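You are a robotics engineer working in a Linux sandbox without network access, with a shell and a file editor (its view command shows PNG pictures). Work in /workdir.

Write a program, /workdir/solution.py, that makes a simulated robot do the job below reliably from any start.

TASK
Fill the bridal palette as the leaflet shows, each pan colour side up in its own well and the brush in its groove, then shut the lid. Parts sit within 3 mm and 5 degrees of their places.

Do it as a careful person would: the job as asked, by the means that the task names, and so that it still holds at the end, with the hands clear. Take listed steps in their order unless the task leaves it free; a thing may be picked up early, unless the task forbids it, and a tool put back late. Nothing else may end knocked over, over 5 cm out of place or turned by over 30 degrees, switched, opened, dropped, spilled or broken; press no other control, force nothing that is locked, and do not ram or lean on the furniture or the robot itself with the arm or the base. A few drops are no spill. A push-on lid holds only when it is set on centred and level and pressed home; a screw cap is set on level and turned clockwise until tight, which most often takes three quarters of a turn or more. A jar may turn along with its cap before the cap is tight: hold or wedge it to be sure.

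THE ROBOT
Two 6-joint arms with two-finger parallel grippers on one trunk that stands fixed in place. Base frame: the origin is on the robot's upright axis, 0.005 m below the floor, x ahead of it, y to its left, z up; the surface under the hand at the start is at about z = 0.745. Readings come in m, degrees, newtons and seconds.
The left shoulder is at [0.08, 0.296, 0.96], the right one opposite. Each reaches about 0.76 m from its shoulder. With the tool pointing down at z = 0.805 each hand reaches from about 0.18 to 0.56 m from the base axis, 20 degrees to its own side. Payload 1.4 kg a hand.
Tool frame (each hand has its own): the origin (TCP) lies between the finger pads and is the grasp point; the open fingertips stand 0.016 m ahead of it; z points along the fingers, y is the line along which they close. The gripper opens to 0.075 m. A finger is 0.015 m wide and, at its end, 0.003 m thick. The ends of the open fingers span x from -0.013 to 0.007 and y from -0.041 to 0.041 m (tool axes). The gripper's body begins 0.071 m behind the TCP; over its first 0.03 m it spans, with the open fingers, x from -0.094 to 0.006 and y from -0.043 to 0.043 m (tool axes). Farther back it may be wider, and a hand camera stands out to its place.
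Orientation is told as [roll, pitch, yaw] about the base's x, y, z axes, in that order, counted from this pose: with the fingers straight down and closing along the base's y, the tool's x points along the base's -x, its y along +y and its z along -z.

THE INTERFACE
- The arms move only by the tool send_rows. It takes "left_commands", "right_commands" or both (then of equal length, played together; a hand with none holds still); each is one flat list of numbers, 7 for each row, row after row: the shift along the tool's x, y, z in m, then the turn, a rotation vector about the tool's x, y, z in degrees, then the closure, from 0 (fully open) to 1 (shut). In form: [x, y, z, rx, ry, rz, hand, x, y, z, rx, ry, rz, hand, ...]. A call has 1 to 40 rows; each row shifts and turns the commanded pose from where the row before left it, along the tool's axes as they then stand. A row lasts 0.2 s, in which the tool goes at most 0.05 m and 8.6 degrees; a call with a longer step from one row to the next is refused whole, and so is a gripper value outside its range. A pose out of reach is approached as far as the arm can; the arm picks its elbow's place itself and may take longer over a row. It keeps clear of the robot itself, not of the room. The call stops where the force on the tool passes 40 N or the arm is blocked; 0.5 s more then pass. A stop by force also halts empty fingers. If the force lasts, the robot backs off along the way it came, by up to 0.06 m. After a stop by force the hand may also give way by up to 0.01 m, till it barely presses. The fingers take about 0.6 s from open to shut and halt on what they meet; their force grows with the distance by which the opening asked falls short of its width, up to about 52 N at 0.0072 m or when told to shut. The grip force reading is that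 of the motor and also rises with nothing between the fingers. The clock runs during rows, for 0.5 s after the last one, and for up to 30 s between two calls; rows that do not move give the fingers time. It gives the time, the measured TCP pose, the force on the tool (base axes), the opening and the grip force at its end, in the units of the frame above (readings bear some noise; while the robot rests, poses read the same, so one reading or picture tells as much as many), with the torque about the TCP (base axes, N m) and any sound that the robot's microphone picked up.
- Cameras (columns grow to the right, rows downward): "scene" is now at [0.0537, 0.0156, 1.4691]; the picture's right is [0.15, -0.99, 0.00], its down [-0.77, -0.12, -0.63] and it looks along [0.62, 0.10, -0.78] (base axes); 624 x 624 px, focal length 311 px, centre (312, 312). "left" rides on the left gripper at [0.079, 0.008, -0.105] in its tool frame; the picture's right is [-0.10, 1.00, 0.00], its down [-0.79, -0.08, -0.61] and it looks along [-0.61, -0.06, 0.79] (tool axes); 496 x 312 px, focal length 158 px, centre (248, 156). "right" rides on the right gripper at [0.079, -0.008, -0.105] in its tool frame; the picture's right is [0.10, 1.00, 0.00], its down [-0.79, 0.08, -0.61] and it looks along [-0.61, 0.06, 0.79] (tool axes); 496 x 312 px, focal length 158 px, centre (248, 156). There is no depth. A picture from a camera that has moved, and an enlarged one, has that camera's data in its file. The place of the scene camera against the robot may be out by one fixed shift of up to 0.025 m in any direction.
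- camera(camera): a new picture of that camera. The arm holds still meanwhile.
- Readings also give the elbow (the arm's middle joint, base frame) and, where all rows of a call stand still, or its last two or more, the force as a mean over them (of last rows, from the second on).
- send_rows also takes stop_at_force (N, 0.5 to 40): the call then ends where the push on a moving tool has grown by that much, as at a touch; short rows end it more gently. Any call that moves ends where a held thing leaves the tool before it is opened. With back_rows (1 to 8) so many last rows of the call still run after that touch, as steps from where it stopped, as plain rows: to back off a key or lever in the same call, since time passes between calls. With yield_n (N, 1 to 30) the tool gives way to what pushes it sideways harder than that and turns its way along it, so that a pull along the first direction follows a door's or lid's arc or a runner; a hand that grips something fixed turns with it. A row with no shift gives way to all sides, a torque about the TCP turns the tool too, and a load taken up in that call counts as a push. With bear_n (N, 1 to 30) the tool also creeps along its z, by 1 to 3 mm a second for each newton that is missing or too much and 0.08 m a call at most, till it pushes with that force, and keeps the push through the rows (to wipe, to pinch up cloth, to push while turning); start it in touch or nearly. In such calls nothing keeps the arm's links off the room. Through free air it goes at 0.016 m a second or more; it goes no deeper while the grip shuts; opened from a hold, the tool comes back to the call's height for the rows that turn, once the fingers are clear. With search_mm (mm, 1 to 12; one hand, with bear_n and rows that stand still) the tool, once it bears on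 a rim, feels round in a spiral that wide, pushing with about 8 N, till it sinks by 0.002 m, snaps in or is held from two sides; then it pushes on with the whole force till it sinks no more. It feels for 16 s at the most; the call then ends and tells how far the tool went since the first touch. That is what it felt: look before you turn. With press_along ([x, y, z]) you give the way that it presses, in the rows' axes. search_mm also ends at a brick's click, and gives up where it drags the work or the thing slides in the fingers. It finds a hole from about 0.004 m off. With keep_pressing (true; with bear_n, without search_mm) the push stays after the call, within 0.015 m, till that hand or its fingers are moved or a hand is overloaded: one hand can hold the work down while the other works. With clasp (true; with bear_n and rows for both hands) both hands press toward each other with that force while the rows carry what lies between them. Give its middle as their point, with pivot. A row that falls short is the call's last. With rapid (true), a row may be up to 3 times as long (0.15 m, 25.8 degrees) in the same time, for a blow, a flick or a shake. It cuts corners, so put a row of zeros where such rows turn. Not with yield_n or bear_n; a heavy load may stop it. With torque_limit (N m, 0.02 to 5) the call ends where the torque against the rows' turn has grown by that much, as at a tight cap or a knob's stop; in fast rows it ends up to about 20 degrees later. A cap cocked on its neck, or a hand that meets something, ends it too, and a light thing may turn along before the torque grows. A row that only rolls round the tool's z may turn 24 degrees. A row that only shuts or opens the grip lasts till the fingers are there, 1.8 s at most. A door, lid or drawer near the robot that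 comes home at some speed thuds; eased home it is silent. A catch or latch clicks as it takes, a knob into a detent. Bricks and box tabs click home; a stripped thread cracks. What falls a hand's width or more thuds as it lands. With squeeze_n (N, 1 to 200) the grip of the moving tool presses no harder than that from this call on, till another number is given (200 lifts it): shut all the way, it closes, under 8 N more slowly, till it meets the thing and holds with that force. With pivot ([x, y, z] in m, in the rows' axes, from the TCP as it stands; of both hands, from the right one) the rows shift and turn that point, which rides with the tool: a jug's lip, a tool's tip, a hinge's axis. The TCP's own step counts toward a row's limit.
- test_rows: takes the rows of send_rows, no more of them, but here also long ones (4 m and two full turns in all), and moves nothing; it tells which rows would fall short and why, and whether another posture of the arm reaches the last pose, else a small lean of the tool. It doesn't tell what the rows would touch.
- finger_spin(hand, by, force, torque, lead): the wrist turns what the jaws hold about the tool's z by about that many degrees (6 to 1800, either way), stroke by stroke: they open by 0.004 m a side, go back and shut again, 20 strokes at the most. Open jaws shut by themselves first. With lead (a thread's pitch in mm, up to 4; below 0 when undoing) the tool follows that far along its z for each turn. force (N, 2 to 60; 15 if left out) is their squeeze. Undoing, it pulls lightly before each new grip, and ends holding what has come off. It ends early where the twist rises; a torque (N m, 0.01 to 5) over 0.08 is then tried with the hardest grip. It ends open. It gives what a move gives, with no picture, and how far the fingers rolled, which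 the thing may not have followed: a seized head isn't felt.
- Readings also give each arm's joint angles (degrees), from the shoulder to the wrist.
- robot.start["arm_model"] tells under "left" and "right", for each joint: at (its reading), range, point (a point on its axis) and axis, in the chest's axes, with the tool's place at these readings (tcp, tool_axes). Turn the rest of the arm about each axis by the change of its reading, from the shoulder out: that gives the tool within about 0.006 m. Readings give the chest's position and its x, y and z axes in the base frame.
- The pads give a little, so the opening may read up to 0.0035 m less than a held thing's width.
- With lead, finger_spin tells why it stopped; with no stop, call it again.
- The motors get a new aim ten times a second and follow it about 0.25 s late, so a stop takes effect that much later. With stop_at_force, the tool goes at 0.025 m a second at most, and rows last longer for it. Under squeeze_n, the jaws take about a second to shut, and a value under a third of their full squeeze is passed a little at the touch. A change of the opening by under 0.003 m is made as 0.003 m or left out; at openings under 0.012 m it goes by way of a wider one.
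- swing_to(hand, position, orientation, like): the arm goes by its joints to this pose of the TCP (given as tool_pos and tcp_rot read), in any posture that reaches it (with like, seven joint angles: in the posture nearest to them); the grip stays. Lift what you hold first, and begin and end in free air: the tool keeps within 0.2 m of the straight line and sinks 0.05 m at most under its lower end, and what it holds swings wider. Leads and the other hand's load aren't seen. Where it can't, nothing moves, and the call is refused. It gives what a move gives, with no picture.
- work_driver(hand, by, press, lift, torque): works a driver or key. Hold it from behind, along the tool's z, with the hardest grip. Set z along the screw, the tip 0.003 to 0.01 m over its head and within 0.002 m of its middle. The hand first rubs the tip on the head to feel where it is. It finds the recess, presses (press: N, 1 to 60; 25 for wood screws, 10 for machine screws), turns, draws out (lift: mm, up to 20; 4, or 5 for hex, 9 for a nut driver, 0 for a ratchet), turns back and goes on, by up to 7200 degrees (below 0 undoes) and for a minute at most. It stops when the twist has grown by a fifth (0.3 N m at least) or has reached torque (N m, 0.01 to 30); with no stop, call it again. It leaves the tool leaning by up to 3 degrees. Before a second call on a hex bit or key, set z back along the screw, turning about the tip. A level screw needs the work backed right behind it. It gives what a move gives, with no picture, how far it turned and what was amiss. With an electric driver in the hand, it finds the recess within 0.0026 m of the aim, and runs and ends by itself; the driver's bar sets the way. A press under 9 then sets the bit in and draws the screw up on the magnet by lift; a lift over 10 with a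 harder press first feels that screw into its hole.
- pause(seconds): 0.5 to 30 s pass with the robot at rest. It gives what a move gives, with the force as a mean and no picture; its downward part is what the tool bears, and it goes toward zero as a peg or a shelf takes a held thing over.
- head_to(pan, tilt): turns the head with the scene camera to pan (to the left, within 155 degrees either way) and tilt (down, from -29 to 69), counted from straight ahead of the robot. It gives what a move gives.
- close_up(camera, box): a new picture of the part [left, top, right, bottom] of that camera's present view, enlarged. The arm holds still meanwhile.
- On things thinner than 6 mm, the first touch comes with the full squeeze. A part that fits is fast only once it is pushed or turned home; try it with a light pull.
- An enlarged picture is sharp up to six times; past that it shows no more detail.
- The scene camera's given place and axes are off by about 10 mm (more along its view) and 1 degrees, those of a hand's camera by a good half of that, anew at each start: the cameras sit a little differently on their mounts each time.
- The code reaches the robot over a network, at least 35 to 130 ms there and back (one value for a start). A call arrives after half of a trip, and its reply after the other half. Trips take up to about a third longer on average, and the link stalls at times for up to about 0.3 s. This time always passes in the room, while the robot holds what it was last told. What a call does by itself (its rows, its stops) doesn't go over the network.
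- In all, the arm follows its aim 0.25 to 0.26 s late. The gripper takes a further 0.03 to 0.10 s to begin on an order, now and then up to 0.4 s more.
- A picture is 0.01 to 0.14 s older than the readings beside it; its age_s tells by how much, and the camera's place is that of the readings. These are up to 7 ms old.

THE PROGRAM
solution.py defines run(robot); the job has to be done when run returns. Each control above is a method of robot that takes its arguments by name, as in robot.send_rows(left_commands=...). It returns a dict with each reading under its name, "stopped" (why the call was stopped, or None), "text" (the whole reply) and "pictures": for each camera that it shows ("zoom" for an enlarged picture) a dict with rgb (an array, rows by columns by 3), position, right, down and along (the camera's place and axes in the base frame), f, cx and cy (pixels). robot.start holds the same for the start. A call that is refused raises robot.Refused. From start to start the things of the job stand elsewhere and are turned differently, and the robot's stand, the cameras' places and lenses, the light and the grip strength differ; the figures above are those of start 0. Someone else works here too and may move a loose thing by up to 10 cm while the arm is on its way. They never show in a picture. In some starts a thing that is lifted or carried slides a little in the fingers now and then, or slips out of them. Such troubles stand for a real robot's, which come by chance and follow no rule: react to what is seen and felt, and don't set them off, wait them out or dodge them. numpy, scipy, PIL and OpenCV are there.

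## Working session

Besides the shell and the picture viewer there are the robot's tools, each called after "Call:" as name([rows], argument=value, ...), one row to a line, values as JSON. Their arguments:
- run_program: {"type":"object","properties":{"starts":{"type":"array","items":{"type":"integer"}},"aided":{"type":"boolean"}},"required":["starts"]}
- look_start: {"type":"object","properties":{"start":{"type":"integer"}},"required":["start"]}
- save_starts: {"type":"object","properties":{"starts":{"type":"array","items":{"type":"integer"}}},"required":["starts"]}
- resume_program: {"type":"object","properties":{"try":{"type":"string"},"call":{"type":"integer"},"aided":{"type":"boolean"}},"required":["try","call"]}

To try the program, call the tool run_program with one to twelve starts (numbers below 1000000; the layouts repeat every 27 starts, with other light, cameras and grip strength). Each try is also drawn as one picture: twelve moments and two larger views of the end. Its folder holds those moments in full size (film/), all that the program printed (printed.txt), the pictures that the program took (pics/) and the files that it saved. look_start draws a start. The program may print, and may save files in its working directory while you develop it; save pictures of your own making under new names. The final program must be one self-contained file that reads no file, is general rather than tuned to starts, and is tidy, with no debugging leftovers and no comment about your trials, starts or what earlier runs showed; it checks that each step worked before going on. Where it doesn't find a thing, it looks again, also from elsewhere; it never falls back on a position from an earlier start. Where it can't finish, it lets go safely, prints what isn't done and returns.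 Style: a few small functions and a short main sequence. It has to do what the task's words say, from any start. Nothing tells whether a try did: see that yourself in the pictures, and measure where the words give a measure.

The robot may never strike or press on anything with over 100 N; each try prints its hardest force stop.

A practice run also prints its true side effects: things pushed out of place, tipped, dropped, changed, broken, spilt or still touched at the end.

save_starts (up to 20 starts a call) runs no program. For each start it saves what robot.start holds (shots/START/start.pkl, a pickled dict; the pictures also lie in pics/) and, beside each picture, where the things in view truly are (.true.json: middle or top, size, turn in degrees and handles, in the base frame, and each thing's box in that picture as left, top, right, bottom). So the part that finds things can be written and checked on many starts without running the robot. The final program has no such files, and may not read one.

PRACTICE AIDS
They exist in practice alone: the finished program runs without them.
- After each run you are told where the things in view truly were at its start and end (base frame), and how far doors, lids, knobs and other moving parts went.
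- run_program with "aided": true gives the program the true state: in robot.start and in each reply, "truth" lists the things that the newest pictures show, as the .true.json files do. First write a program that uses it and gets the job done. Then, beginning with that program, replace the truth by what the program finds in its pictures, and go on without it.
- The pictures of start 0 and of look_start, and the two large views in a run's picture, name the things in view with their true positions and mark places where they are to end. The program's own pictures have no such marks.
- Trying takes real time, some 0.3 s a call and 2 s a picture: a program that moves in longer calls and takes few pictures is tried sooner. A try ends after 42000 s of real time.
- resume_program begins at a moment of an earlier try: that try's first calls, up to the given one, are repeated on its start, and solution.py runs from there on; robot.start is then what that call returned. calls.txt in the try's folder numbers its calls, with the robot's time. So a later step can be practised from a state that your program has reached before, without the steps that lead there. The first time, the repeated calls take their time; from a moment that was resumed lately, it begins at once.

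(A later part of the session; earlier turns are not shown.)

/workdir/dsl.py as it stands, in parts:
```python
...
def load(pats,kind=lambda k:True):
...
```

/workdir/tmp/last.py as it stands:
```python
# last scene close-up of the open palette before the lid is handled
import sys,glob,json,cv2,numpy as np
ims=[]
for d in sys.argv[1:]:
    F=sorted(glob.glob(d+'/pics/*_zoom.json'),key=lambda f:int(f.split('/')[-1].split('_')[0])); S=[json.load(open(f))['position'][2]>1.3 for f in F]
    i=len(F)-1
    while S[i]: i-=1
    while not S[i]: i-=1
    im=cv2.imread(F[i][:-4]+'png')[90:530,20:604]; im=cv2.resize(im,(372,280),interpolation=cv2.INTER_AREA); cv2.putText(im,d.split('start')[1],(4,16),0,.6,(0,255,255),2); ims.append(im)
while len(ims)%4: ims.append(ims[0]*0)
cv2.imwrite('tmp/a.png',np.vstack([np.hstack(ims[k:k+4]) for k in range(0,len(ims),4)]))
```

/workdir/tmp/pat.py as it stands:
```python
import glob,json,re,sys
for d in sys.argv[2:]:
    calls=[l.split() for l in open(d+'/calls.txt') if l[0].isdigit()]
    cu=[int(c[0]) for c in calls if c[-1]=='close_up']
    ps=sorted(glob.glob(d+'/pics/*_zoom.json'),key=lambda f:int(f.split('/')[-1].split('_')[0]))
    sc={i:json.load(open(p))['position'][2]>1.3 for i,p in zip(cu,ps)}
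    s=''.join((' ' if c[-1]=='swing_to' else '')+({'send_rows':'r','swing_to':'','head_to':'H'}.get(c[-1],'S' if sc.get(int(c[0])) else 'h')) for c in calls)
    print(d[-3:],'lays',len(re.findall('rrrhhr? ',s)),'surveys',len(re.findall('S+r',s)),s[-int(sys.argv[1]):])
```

Call:
run_program(starts=[1086,1113,1097,1099,1102,1087,1105,1098,1092,1081,1085,1095])

```text
start 1086: the program ran to its end; ended at 668 s after 452 calls; force stops 0; side effects: none; picture: runs/040_start1086/film.png
truly, at the start (base frame, m): bridal palette middle [0.547, -0.045, 0.742], turned 3.0 degrees; eyeshadow pan middle [0.651, -0.274, 0.748], turned -143.0 degrees; eyeshadow pan middle [0.528, 0.15, 0.748], turned 14.0 degrees; eyeshadow pan middle [0.558, -0.21, 0.748], turned 5.0 degrees; eyeshadow pan middle [0.483, 0.095, 0.748], turned 176.0 degrees; eyeshadow pan middle [0.563, 0.208, 0.748], turned 104.0 degrees; eyeshadow pan middle [0.459, 0.162, 0.748], turned -77.0 degrees; blusher pan middle [0.606, 0.104, 0.748], turned -91.0 degrees; highlighter pan middle [0.582, -0.292, 0.748], turned 35.0 degrees; eyeshadow brush middle [0.421, -0.202, 0.74], turned 32.0 degrees; brush board middle [0.566, -0.292, 0.745], turned -85.0 degrees
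truly, at the end (base frame, m): bridal palette middle [0.355, -0.059, 0.742], turned -88.0 degrees; eyeshadow pan middle [0.39, 0.015, 0.75], turned -95.0 degrees; eyeshadow pan middle [0.392, -0.027, 0.75], turned 1.0 degrees; eyeshadow pan middle [0.393, -0.07, 0.75], turned 6.0 degrees; eyeshadow pan middle [0.348, 0.013, 0.75], turned -171.0 degrees; eyeshadow pan middle [0.352, -0.071, 0.75], turned -97.0 degrees; blusher pan middle [0.396, -0.123, 0.75], turned -178.0 degrees; highlighter pan middle [0.352, -0.124, 0.75], turned 2.0 degrees; eyeshadow brush middle [0.307, -0.062, 0.75], turned -87.0 degrees; brush board middle [0.566, -0.292, 0.745], turned -85.0 degrees
truly, parts that move: palette lid turns from 0 (shut) to 135 (open) degrees: 135 at the start, 0.2 to 135 on the way, 0.2 at the end
The palette is filled and its lid is shut.

start 1113: the program ran to its end; ended at 647 s after 457 calls; force stops 0; side effects: none; picture: runs/040_start1113/film.png
truly, at the start (base frame, m): bridal palette middle [0.547, -0.046, 0.752], turned 3.0 degrees; eyeshadow pan middle [0.651, -0.274, 0.758], turned -143.0 degrees; eyeshadow pan middle [0.528, 0.149, 0.758], turned 14.0 degrees; eyeshadow pan middle [0.558, -0.21, 0.758], turned 5.0 degrees; eyeshadow pan middle [0.483, 0.095, 0.758], turned 176.0 degrees; eyeshadow pan middle [0.563, 0.208, 0.758], turned 104.0 degrees; eyeshadow pan middle [0.459, 0.162, 0.758], turned -77.0 degrees; highlighter pan middle [0.582, -0.292, 0.758], turned 35.0 degrees; eyeshadow brush middle [0.421, -0.202, 0.75], turned 32.0 degrees; brush board middle [0.566, -0.292, 0.755], turned -85.0 degrees
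truly, at the end (base frame, m): bridal palette middle [0.338, -0.082, 0.752], turned -82.0 degrees; eyeshadow pan middle [0.366, -0.005, 0.76], turned -85.0 degrees; eyeshadow pan middle [0.372, -0.047, 0.76], turned -18.0 degrees; eyeshadow pan middle [0.378, -0.088, 0.76], turned -1.0 degrees; eyeshadow pan middle [0.324, -0.011, 0.76], turned 83.0 degrees; eyeshadow pan middle [0.336, -0.094, 0.76], turned -98.0 degrees; highlighter pan middle [0.341, -0.147, 0.76], turned 8.0 degrees; eyeshadow brush middle [0.291, -0.089, 0.76], turned -82.0 degrees; brush board middle [0.566, -0.292, 0.755], turned -85.0 degrees; palette lid middle [0.337, -0.082, 0.77], turned to -0.0 degrees (shut 0.0, open 135.0)
truly, parts that move: palette lid turns from 0 (shut) to 135 (open) degrees: 135 at the start, -0 to 135 on the way, -0 at the end
The palette is filled and its lid is shut.

start 1097: the program ran to its end; ended at 618 s after 414 calls; force stops 0; side effects: none; picture: runs/040_start1097/film.png
truly, at the start (base frame, m): bridal palette middle [0.492, -0.164, 0.746], turned -93.0 degrees; eyeshadow pan middle [0.635, -0.335, 0.752], turned -69.0 degrees; eyeshadow pan middle [0.449, 0.117, 0.752], turned -91.0 degrees; eyeshadow pan middle [0.502, -0.406, 0.752], turned -55.0 degrees; eyeshadow pan middle [0.51, 0.062, 0.752], turned -26.0 degrees; eyeshadow pan middle [0.542, 0.137, 0.752], turned -78.0 degrees; eyeshadow pan middle [0.485, 0.0, 0.752], turned 148.0 degrees; blusher pan middle [0.582, 0.059, 0.752], turned -81.0 degrees; highlighter pan middle [0.501, -0.321, 0.752], turned 88.0 degrees; eyeshadow brush middle [0.411, -0.389, 0.751], turned 20.0 degrees; pan board middle [0.518, 0.071, 0.742], turned -91.0 degrees;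 brush board middle [0.512, -0.379, 0.748], turned -91.0 degrees; palette lid middle [0.616, -0.17, 0.796], turned to 135.0 degrees (shut 0.0, open 135.0)
truly, at the end (base frame, m): bridal palette middle [0.356, -0.138, 0.746], turned -92.0 degrees; eyeshadow pan middle [0.397, -0.067, 0.754], turned -17.0 degrees; eyeshadow pan middle [0.396, -0.11, 0.754], turned -110.0 degrees; eyeshadow pan middle [0.394, -0.151, 0.754], turned -27.0 degrees; eyeshadow pan middle [0.355, -0.066, 0.754], turned -51.0 degrees; eyeshadow pan middle [0.354, -0.108, 0.754], turned -109.0 degrees; eyeshadow pan middle [0.352, -0.15, 0.754], turned 167.0 degrees; blusher pan middle [0.392, -0.204, 0.754], turned 178.0 degrees; highlighter pan middle [0.348, -0.203, 0.754], turned 88.0 degrees; eyeshadow brush middle [0.308, -0.136, 0.754], turned -92.0 degrees; brush board middle [0.512, -0.379, 0.748], turned -91.0 degrees; palette lid middle [0.355, -0.138, 0.764], turned to -0.0 degrees (shut 0.0, open 135.0)
truly, parts that move: palette lid turns from 0 (shut) to 135 (open) degrees: 135 at the start, -0 to 135 on the way, -0 at the end
The palette is filled and its lid is shut.

start 1099: the program ran to its end; ended at 627 s after 435 calls; force stops 0; side effects: none; picture: runs/040_start1099/film.png
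truly, at the start (base frame, m): bridal palette middle [0.483, -0.03, 0.74], turned -91.0 degrees; eyeshadow pan middle [0.61, -0.334, 0.744], turned -134.0 degrees; eyeshadow pan middle [0.488, 0.169, 0.746], turned -96.0 degrees; eyeshadow pan middle [0.449, -0.261, 0.746], turned -139.0 degrees; eyeshadow pan middle [0.55, 0.197, 0.746], turned -1.0 degrees; eyeshadow pan middle [0.442, 0.254, 0.746], turned 111.0 degrees; eyeshadow pan middle [0.547, 0.134, 0.746], turned -99.0 degrees; blusher pan middle [0.612, 0.211, 0.746], turned -71.0 degrees; highlighter pan middle [0.507, -0.368, 0.745], turned -170.0 degrees; eyeshadow brush middle [0.442, -0.156, 0.738], turned -3.0 degrees; brush board middle [0.483, -0.266, 0.743], turned -96.0 degrees; palette lid middle [0.607, -0.032, 0.79], turned to 135.0 degrees (shut 0.0, open 135.0); pan board middle [0.531, 0.189, 0.736], turned -93.0 degrees
truly, at the end (base frame, m): bridal palette middle [0.386, -0.017, 0.74], turned -92.0 degrees; eyeshadow pan middle [0.425, 0.011, 0.748], turned -144.0 degrees; eyeshadow pan middle [0.385, 0.055, 0.748], turned -34.0 degrees; eyeshadow pan middle [0.383, 0.013, 0.748], turned 78.0 degrees; eyeshadow pan middle [0.382, -0.03, 0.748], turned -71.0 degrees; blusher pan middle [0.423, -0.083, 0.748], turned -92.0 degrees; brush board middle [0.483, -0.267, 0.743], turned -96.0 degrees; pan board middle [0.531, 0.189, 0.736], turned -93.0 degrees
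truly, parts that move: palette lid turns from 0 (shut) to 135 (open) degrees: 135 at the start, -0 to 135 on the way, -0 at the end
The palette is filled and its lid is shut.

start 1102: the program ran to its end; ended at 717 s after 507 calls; force stops 0; side effects: none; picture: runs/040_start1102/film.png
truly, at the start (base frame, m): bridal palette middle [0.531, -0.164, 0.745], turned 109.0 degrees; eyeshadow pan middle [0.545, -0.327, 0.751], turned 167.0 degrees; eyeshadow pan middle [0.455, 0.114, 0.751], turned -163.0 degrees; eyeshadow pan middle [0.549, -0.412, 0.751], turned 136.0 degrees; eyeshadow pan middle [0.528, 0.05, 0.751], turned 131.0 degrees; eyeshadow pan middle [0.596, 0.109, 0.751], turned -88.0 degrees; eyeshadow pan middle [0.439, 0.021, 0.751], turned -58.0 degrees; blusher pan middle [0.599, 0.019, 0.751], turned -93.0 degrees; highlighter pan middle [0.677, -0.471, 0.75], turned 61.0 degrees; eyeshadow brush middle [0.451, -0.392, 0.759], turned -88.0 degrees; palette lid middle [0.414, -0.204, 0.796], turned to 135.0 degrees (shut 0.0, open 135.0); brush board middle [0.542, -0.388, 0.748], turned -88.0 degrees
truly, at the end (base frame, m): bridal palette middle [0.396, -0.158, 0.745], turned -94.0 degrees; eyeshadow pan middle [0.44, -0.089, 0.753], turned -77.0 degrees; eyeshadow pan middle [0.437, -0.131, 0.753], turned 171.0 degrees; eyeshadow pan middle [0.398, -0.086, 0.753], turned 116.0 degrees; eyeshadow pan middle [0.392, -0.17, 0.753], turned -82.0 degrees; blusher pan middle [0.43, -0.225, 0.753], turned 86.0 degrees; highlighter pan middle [0.385, -0.223, 0.753], turned 86.0 degrees; brush board middle [0.542, -0.388, 0.748], turned -88.0 degrees; palette lid middle [0.395, -0.158, 0.764], turned to -0.0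 degrees (shut 0.0, open 135.0)
truly, parts that move: palette lid turns from 0 (shut) to 135 (open) degrees: 135 at the start, -0 to 135 on the way, -0 at the end
The palette is filled and its lid is shut.

start 1087: the program ran to its end; ended at 596 s after 421 calls; force stops 0; side effects: none; picture: runs/040_start1087/film.png
truly, at the start (base frame, m): bridal palette middle [0.516, 0.018, 0.745], turned -89.0 degrees; eyeshadow pan middle [0.535, -0.221, 0.751], turned 13.0 degrees; eyeshadow pan middle [0.446, 0.307, 0.751], turned 178.0 degrees; eyeshadow pan middle [0.522, -0.304, 0.751], turned -67.0 degrees; eyeshadow pan middle [0.548, 0.26, 0.751], turned -55.0 degrees; eyeshadow pan middle [0.615, 0.224, 0.751], turned -68.0 degrees; eyeshadow pan middle [0.479, 0.233, 0.751], turned -165.0 degrees; blusher pan middle [0.555, 0.191, 0.751], turned -150.0 degrees; highlighter pan middle [0.635, -0.261, 0.751], turned -11.0 degrees; eyeshadow brush middle [0.477, -0.128, 0.751], turned -20.0 degrees; pan board middle [0.539, 0.25, 0.741], turned -93.0 degrees; brush board middle [0.559, -0.21, 0.747], turned -89.0 degrees; palette lid middle [0.64, 0.021, 0.795], turned to 135.0 degrees (shut 0.0, open 135.0)
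truly, at the end (base frame, m): bridal palette middle [0.379, 0.024, 0.745], turned -89.0 degrees; eyeshadow pan middle [0.415, 0.097, 0.753], turned 40.0 degrees; eyeshadow pan middle [0.416, 0.055, 0.753], turned 139.0 degrees; eyeshadow pan middle [0.417, 0.013, 0.753], turned -34.0 degrees; eyeshadow pan middle [0.373, 0.096, 0.753], turned -85.0 degrees; eyeshadow pan middle [0.374, 0.054, 0.753], turned -96.0 degrees; eyeshadow pan middle [0.374, 0.012, 0.753], turned 166.0 degrees; blusher pan middle [0.418, -0.04, 0.753], turned -179.0 degrees; highlighter pan middle [0.374, -0.041, 0.753], turned 2.0 degrees; eyeshadow brush middle [0.331, 0.023, 0.753], turned -88.0 degrees; pan board middle [0.539, 0.25, 0.741], turned -93.0 degrees; brush board middle [0.559, -0.21, 0.747], turned -89.0 degrees
truly, parts that move: palette lid turns from 0 (shut) to 135 (open) degrees: 135 at the start, -0 to 135 on the way, -0 at the end
The palette is filled and its lid is shut.

start 1105: the program ran to its end; ended at 541 s after 379 calls; force stops 0; side effects: none; picture: runs/040_start1105/film.png
truly, at the start (base frame, m): bridal palette middle [0.498, -0.045, 0.739], turned -91.0 degrees; eyeshadow pan middle [0.584, -0.301, 0.745], turned -105.0 degrees; eyeshadow pan middle [0.597, 0.129, 0.745], turned -89.0 degrees; eyeshadow pan middle [0.508, -0.311, 0.745], turned -32.0 degrees; eyeshadow pan middle [0.519, 0.192, 0.745], turned -155.0 degrees; eyeshadow pan middle [0.577, 0.257, 0.745], turned 26.0 degrees; eyeshadow pan middle [0.446, 0.17, 0.745], turned -101.0 degrees; blusher pan middle [0.591, 0.191, 0.745], turned 174.0 degrees; highlighter pan middle [0.385, -0.168, 0.743], turned 178.0 degrees; eyeshadow brush middle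 [0.403, -0.241, 0.745], turned 147.0 degrees; pan board middle [0.523, 0.2, 0.735], turned -101.0 degrees; brush board middle [0.503, -0.279, 0.742], turned -99.0 degrees; palette lid middle [0.622, -0.048, 0.79], turned to 135.0 degrees (shut 0.0, open 135.0)
truly, at the end (base frame, m): bridal palette middle [0.408, -0.014, 0.739], turned -98.0 degrees; eyeshadow pan middle [0.456, 0.052, 0.747], turned -58.0 degrees; eyeshadow pan middle [0.45, 0.01, 0.747], turned -116.0 degrees; eyeshadow pan middle [0.444, -0.031, 0.747], turned -1.0 degrees; eyeshadow pan middle [0.414, 0.058, 0.747], turned 167.0 degrees; eyeshadow pan middle [0.408, 0.016, 0.747], turned -23.0 degrees; eyeshadow pan middle [0.402, -0.026, 0.747], turned -119.0 degrees; blusher pan middle [0.436, -0.084, 0.747], turned 173.0 degrees; highlighter pan middle [0.393, -0.078, 0.747], turned 172.0 degrees; eyeshadow brush middle [0.36, -0.008, 0.747], turned -98.0 degrees; brush board middle [0.503, -0.279, 0.742], turned -99.0 degrees; pan board middle [0.523, 0.2, 0.735], turned -101.0 degrees
truly, parts that move: palette lid turns from 0 (shut) to 135 (open) degrees: 135 at the start, -0 to 135 on the way, -0 at the end
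The palette is filled and its lid is shut.

start 1098: the program ran to its end; ended at 703 s after 471 calls; force stops 0; side effects: none; picture: runs/040_start1098/film.png
truly, at the start (base frame, m): bridal palette middle [0.566, -0.016, 0.743], turned -96.0 degrees; eyeshadow pan middle [0.689, -0.332, 0.747], turned -101.0 degrees; eyeshadow pan middle [0.471, 0.263, 0.749], turned -175.0 degrees; eyeshadow pan middle [0.548, -0.331, 0.749], turned 74.0 degrees; eyeshadow pan middle [0.558, 0.211, 0.749], turned 131.0 degrees; eyeshadow pan middle [0.589, 0.272, 0.749], turned 29.0 degrees; eyeshadow pan middle [0.501, 0.198, 0.749], turned 42.0 degrees; blusher pan middle [0.624, 0.169, 0.749], turned 112.0 degrees; highlighter pan middle [0.599, -0.325, 0.749], turned -1.0 degrees; eyeshadow brush middle [0.621, -0.233, 0.749], turned 1.0 degrees; brush board middle [0.582, -0.238, 0.745], turned -87.0 degrees
truly, at the end (base frame, m): bridal palette middle [0.355, 0.011, 0.743], turned -90.0 degrees; eyeshadow pan middle [0.394, 0.083, 0.751], turned -49.0 degrees; eyeshadow pan middle [0.394, -0.001, 0.751], turned 105.0 degrees; highlighter pan middle [0.349, -0.054, 0.751], turned 91.0 degrees; eyeshadow brush middle [0.307, 0.009, 0.751], turned -89.0 degrees
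truly, parts that move: palette lid turns from 0 (shut) to 135 (open) degrees: 135 at the start, -0 to 135 on the way, -0 at the end
The palette is filled and its lid is shut.

start 1092: the program ran to its end; ended at 606 s after 437 calls; force stops 0; side effects: none; picture: runs/040_start1092/film.png
truly, at the start (base frame, m): bridal palette middle [0.488, -0.147, 0.753], turned -102.0 degrees; eyeshadow pan middle [0.528, 0.055, 0.759], turned -91.0 degrees; eyeshadow pan middle [0.429, -0.327, 0.759], turned 128.0 degrees; eyeshadow pan middle [0.614, 0.028, 0.759], turned 10.0 degrees; eyeshadow pan middle [0.456, 0.148, 0.759], turned 117.0 degrees; eyeshadow pan middle [0.452, 0.071, 0.759], turned 108.0 degrees; blusher pan middle [0.54, 0.123, 0.759], turned 64.0 degrees; highlighter pan middle [0.456, -0.495, 0.756], turned -171.0 degrees; eyeshadow brush middle [0.525, -0.4, 0.759], turned -12.0 degrees; brush board middle [0.467, -0.389, 0.755], turned -103.0 degrees; palette lid middle [0.609, -0.173, 0.803], turned to 135.0 degrees (shut 0.0, open 135.0); pan board middle [0.537, 0.083, 0.749], turned -98.0 degrees
truly, at the end (base frame, m): bridal palette middle [0.349, -0.112, 0.753], turned -92.0 degrees; eyeshadow pan middle [0.388, -0.083, 0.761], turned -106.0 degrees; eyeshadow pan middle [0.348, -0.04, 0.761], turned -24.0 degrees; eyeshadow pan middle [0.346, -0.082, 0.761], turned 88.0 degrees; eyeshadow pan middle [0.345, -0.124, 0.761], turned 69.0 degrees; blusher pan middle [0.385, -0.178, 0.761], turned -2.0 degrees; brush board middle [0.467, -0.389, 0.755], turned -103.0 degrees; palette lid middle [0.348, -0.112, 0.771], turned to -0.0 degrees (shut 0.0, open 135.0)
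truly, parts that move: palette lid turns from 0 (shut) to 135 (open) degrees: 135 at the start, -0 to 135 on the way, -0 at the end
The palette is filled and its lid is shut.

start 1081: the program ran to its end; ended at 623 s after 460 calls; force stops 0; side effects: none; picture: runs/040_start1081/film.png
truly, at the start (base frame, m): bridal palette middle [0.464, 0.073, 0.754], turned -90.0 degrees; eyeshadow pan middle [0.422, -0.1, 0.76], turned 166.0 degrees; eyeshadow pan middle [0.455, 0.299, 0.76], turned -177.0 degrees; eyeshadow pan middle [0.49, -0.154, 0.76], turned -165.0 degrees; eyeshadow pan middle [0.396, 0.267, 0.76], turned -49.0 degrees; eyeshadow pan middle [0.565, 0.248, 0.76], turned 45.0 degrees; eyeshadow pan middle [0.402, 0.215, 0.76], turned -84.0 degrees; blusher pan middle [0.46, 0.354, 0.76], turned -18.0 degrees; highlighter pan middle [0.624, -0.071, 0.76], turned -121.0 degrees; eyeshadow brush middle [0.514, -0.274, 0.752], turned 171.0 degrees; pan board middle [0.48, 0.296, 0.75], turned -84.0 degrees; palette lid middle [0.588, 0.073, 0.804], turned to 135.0 degrees (shut 0.0, open 135.0); brush board middle [0.531, -0.151, 0.757], turned -84.0 degrees
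truly, at the end (base frame, m): bridal palette middle [0.372, 0.074, 0.754], turned -89.0 degrees; eyeshadow pan middle [0.409, 0.147, 0.762], turned -117.0 degrees; eyeshadow pan middle [0.409, 0.106, 0.762], turned 125.0 degrees; eyeshadow pan middle [0.41, 0.064, 0.762], turned -142.0 degrees; eyeshadow pan middle [0.366, 0.146, 0.762], turned -77.0 degrees; eyeshadow pan middle [0.367, 0.104, 0.762], turned 8.0 degrees; eyeshadow pan middle [0.369, 0.062, 0.762], turned -72.0 degrees; blusher pan middle [0.412, 0.01, 0.762], turned 2.0 degrees; eyeshadow brush middle [0.324, 0.073, 0.762], turned -89.0 degrees; pan board middle [0.48, 0.296, 0.75], turned -84.0 degrees; palette lid middle [0.371, 0.074, 0.773], turned to -0.0 degrees (shut 0.0, open 135.0)
truly, parts that move: palette lid turns from 0 (shut) to 135 (open) degrees: 135 at the start, -0 to 135 on the way, -0 at the end
The palette is filled and its lid is shut.

start 1085: the program ran to its end; ended at 685 s after 473 calls; force stops 0; side effects: none; picture: runs/040_start1085/film.png
truly, at the start (base frame, m): bridal palette middle [0.506, 0.077, 0.744], turned -80.0 degrees; eyeshadow pan middle [0.645, -0.155, 0.75], turned 112.0 degrees; eyeshadow pan middle [0.533, 0.3, 0.75], turned -87.0 degrees; eyeshadow pan middle [0.489, -0.231, 0.75], turned 52.0 degrees; eyeshadow pan middle [0.585, 0.247, 0.75], turned 35.0 degrees; eyeshadow pan middle [0.48, 0.284, 0.75], turned 101.0 degrees; eyeshadow pan middle [0.417, 0.282, 0.75], turned 102.0 degrees; blusher pan middle [0.508, 0.356, 0.75], turned -86.0 degrees; highlighter pan middle [0.674, -0.089, 0.748], turned -57.0 degrees; eyeshadow brush middle [0.381, -0.168, 0.742], turned 90.0 degrees; pan board middle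 [0.511, 0.295, 0.74], turned -85.0 degrees; brush board middle [0.547, -0.153, 0.747], turned -81.0 degrees; palette lid middle [0.628, 0.099, 0.794], turned to 135.0 degrees (shut 0.0, open 135.0)
truly, at the end (base frame, m): bridal palette middle [0.382, 0.063, 0.744], turned -89.0 degrees; eyeshadow pan middle [0.419, 0.094, 0.752], turned -95.0 degrees; eyeshadow pan middle [0.42, 0.052, 0.752], turned 97.0 degrees; eyeshadow pan middle [0.377, 0.135, 0.752], turned -4.0 degrees; eyeshadow pan middle [0.377, 0.093, 0.752], turned 63.0 degrees; eyeshadow pan middle [0.378, 0.051, 0.752], turned 64.0 degrees; eyeshadow brush middle [0.334, 0.06, 0.752], turned -89.0 degrees; pan board middle [0.511, 0.295, 0.74], turned -85.0 degrees
truly, parts that move: palette lid turns from 0 (shut) to 135 (open) degrees: 135 at the start, 0 to 135 on the way, 0 at the end
The palette is filled and its lid is shut.

start 1095: the program ran to its end; ended at 667 s after 455 calls; force stops 0; side effects: none; picture: runs/040_start1095/film.png
truly, at the start (base frame, m): bridal palette middle [0.487, -0.141, 0.757], turned -100.0 degrees; eyeshadow pan middle [0.505, -0.435, 0.763], turned -149.0 degrees; eyeshadow pan middle [0.489, 0.117, 0.763], turned 148.0 degrees; eyeshadow pan middle [0.588, -0.435, 0.763], turned -40.0 degrees; eyeshadow pan middle [0.549, 0.049, 0.763], turned 6.0 degrees; eyeshadow pan middle [0.608, 0.134, 0.763], turned -93.0 degrees; eyeshadow pan middle [0.552, 0.14, 0.763], turned 167.0 degrees; blusher pan middle [0.609, 0.012, 0.763], turned 73.0 degrees; highlighter pan middle [0.583, -0.314, 0.763], turned 59.0 degrees; eyeshadow brush middle [0.42, -0.46, 0.762], turned -135.0 degrees; palette lid middle [0.61, -0.162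, 0.807], turned to 135.0 degrees (shut 0.0, open 135.0); brush board middle [0.491, -0.369, 0.76], turned -97.0 degrees; pan board middle [0.531, 0.093, 0.753], turned -93.0 degrees
truly, at the end (base frame, m): bridal palette middle [0.371, -0.108, 0.757], turned -97.0 degrees; eyeshadow pan middle [0.412, -0.083, 0.765], turned 116.0 degrees; eyeshadow pan middle [0.376, -0.036, 0.765], turned -11.0 degrees; eyeshadow pan middle [0.366, -0.12, 0.765], turned 141.0 degrees; blusher pan middle [0.402, -0.178, 0.765], turned -7.0 degrees; highlighter pan middle [0.357, -0.172, 0.765], turned 83.0 degrees; brush board middle [0.491, -0.369, 0.76], turned -97.0 degrees; palette lid middle [0.37, -0.108, 0.775], turned to -0.0 degrees (shut 0.0, open 135.0)
truly, parts that move: palette lid turns from 0 (shut) to 135 (open) degrees: 135 at the start, -0 to 135 on the way, -0 at the end
The palette is filled and its lid is shut.
```

```bash
cd /workdir; tail -13 runs/040_start1086/calls.txt | tr '\n' ';'; echo; python3 tmp/pat.py 22 runs/040_*; rm -f tmp/a.png; python3 tmp/last.py runs/040_*; python3 -c "
import cv2; im=cv2.imread('tmp/a.png'); cv2.imwrite('tmp/a.png',cv2.resize(im,None,fx=.8,fy=.8,interpolation=cv2.INTER_AREA))"
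```

```text
440 643.8 s send_rows;441 648.0 s send_rows;442 648.8 s swing_to;443 648.9 s close_up;444 654.2 s send_rows;445 656.2 s send_rows;446 657.8 s send_rows;447 659.4 s send_rows;448 661.0 s send_rows;449 662.6 s send_rows;450 666.8 s send_rows;451 667.6 s swing_to;452 667.7 s close_up;
081 lays 9 surveys 14 hrrrrr rrr Srrrrrrrr S
085 lays 8 surveys 14 rrhrrrrr rrr Srrrrrr S
086 lays 8 surveys 16 rhrrrrr rrr Srrrrrrr S
087 lays 8 surveys 12 hrrrrr rrr Srrrrrrrr S
092 lays 8 surveys 14 hrrrrr rrr Srrrrrrrr S
095 lays 8 surveys 13 hrrrrr rrr Srrrrrrrr S
097 lays 8 surveys 13 rrhrrrrr rrr Srrrrrr S
098 lays 8 surveys 15 hrrrrr rrr Srrrrrrrr S
099 lays 8 surveys 14 rhrrrrr rrr Srrrrrrr S
102 lays 9 surveys 16 rrrrr rrr Srrrrrrrrr S
105 lays 8 surveys 12 rrrrr rrr Srrrrrrrrr S
113 lays 8 surveys 14 rrrrr rrr Srrrrrrrrr S
```

View /workdir/tmp/a.png

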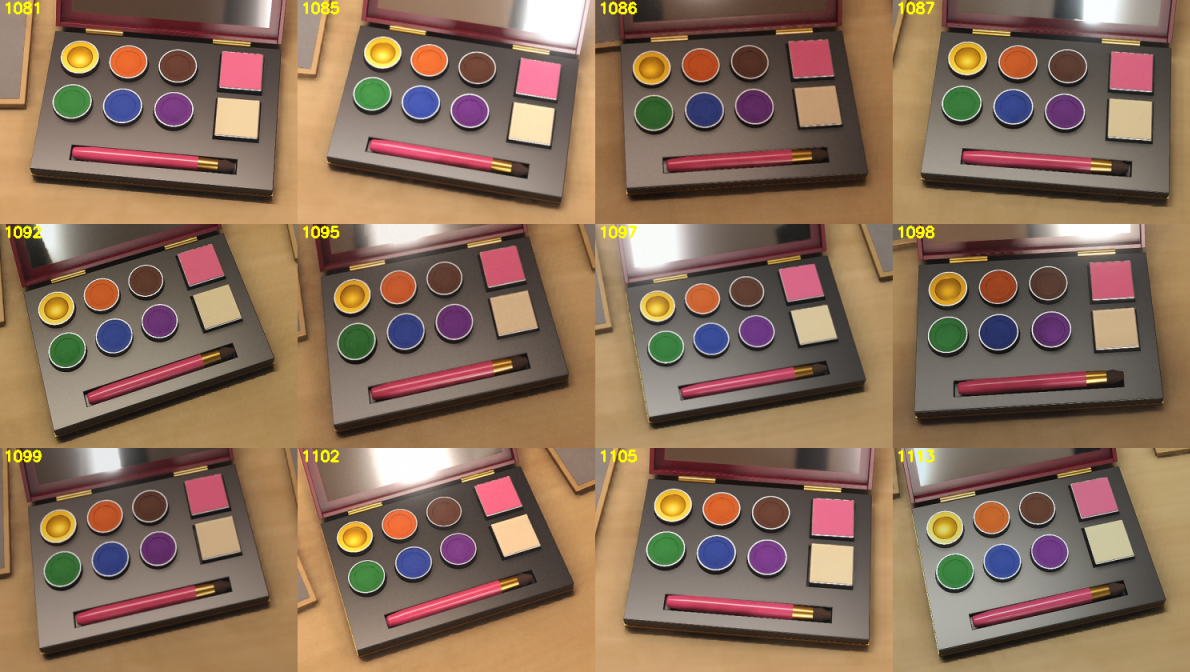

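```bash
cd /workdir; cp tmp/final_3.py solution.py; cat >> solution.py <<'EOF'
def run(robot):
    print({k:v for k,v in robot.start.items() if 'contact' in k or k in('heard','stopped')})
EOF
rm -f tmp/a.png; python3 - <<'EOF'
import glob,json,cv2,numpy as np
ims=[]
for d in('runs/040_start1098','runs/040_start1086'):
    F=sorted(glob.glob(d+'/pics/*_zoom.json'),key=lambda f:int(f.split('/')[-1].split('_')[0])); S=[json.load(open(f))['position'][2]>1.3 for f in F]
    i=len(F)-1
    while S[i]: i-=1
    while not S[i]: i-=1
    a=cv2.imread(F[i][:-4]+'png')[320:480,60:556]; b=cv2.imread(F[i+2][:-4]+'png'); b=cv2.resize(b,(496,312))
    ims.append(np.vstack([a,b]))
cv2.imwrite('tmp/a.png',np.hstack(ims))
EOF
```

```text
(no output)
```

Call:
resume_program(try="040_start1086", call=448)

```text
start 1086: the program ran to its end; ended at 661 s after 0 calls; force stops 0; side effects: pl case lid is still touched; picture: runs/041_start1086/film.png
truly, at the start (base frame, m): bridal palette middle [0.547, -0.045, 0.742], turned 3.0 degrees; eyeshadow pan middle [0.651, -0.274, 0.748], turned -143.0 degrees; eyeshadow pan middle [0.528, 0.15, 0.748], turned 14.0 degrees; eyeshadow pan middle [0.558, -0.21, 0.748], turned 5.0 degrees; eyeshadow pan middle [0.483, 0.095, 0.748], turned 176.0 degrees; eyeshadow pan middle [0.563, 0.208, 0.748], turned 104.0 degrees; eyeshadow pan middle [0.459, 0.162, 0.748], turned -77.0 degrees; blusher pan middle [0.606, 0.104, 0.748], turned -91.0 degrees; highlighter pan middle [0.582, -0.292, 0.748], turned 35.0 degrees; eyeshadow brush middle [0.421, -0.202, 0.74], turned 32.0 degrees; brush board middle [0.566, -0.292, 0.745], turned -85.0 degrees
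truly, at the end (base frame, m): bridal palette middle [0.355, -0.059, 0.742], turned -88.0 degrees; eyeshadow pan middle [0.39, 0.015, 0.75], turned -95.0 degrees; eyeshadow pan middle [0.392, -0.027, 0.75], turned 1.0 degrees; eyeshadow pan middle [0.393, -0.07, 0.75], turned 6.0 degrees; eyeshadow pan middle [0.348, 0.013, 0.75], turned -171.0 degrees; eyeshadow pan middle [0.352, -0.071, 0.75], turned -97.0 degrees; blusher pan middle [0.396, -0.123, 0.75], turned -178.0 degrees; highlighter pan middle [0.352, -0.124, 0.75], turned 2.0 degrees; eyeshadow brush middle [0.307, -0.062, 0.75], turned -87.0 degrees; palette lid middle [0.354, -0.059, 0.761], turned to 0.2 degrees (shut 0.0, open 135.0); pan board middle [0.534, 0.145, 0.738], turned -84.0 degrees; brush board middle [0.566, -0.292, 0.745], turned -85.0 degrees
truly, parts that move: palette lid turns from 0 (shut) to 135 (open) degrees: 135 at the start, 0.2 to 135 on the way, 0.2 at the end
{'stopped': None, 'left_contact_force': [-0.4, -0.1, -0.3], 'right_contact_force': [0.9, 0.6, 11.5], 'heard': 'click'}
```

View /workdir/tmp/a.png

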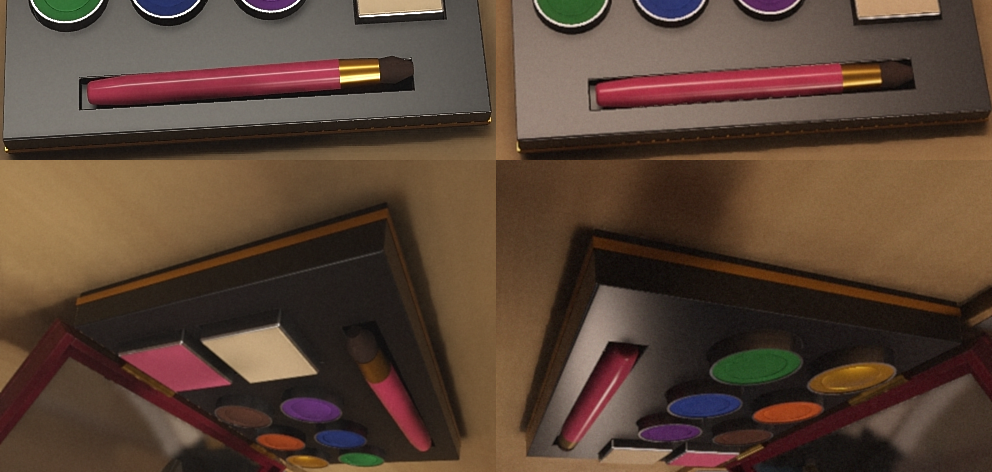

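```bash
cd /workdir; cp tmp/final_3.py solution.py
```

```text
(no output)
```

```bash
cd /workdir; cmp solution.py runs/040_start1095/solution.py && echo same; grep -c '^def run' solution.py; grep -n -E 'open\(|truth|pickle|imwrite|trace' solution.py; wc -l solution.py; python3 -c "import solution; print('ok')"
```

```text
same
1
1516 solution.py
ok
```

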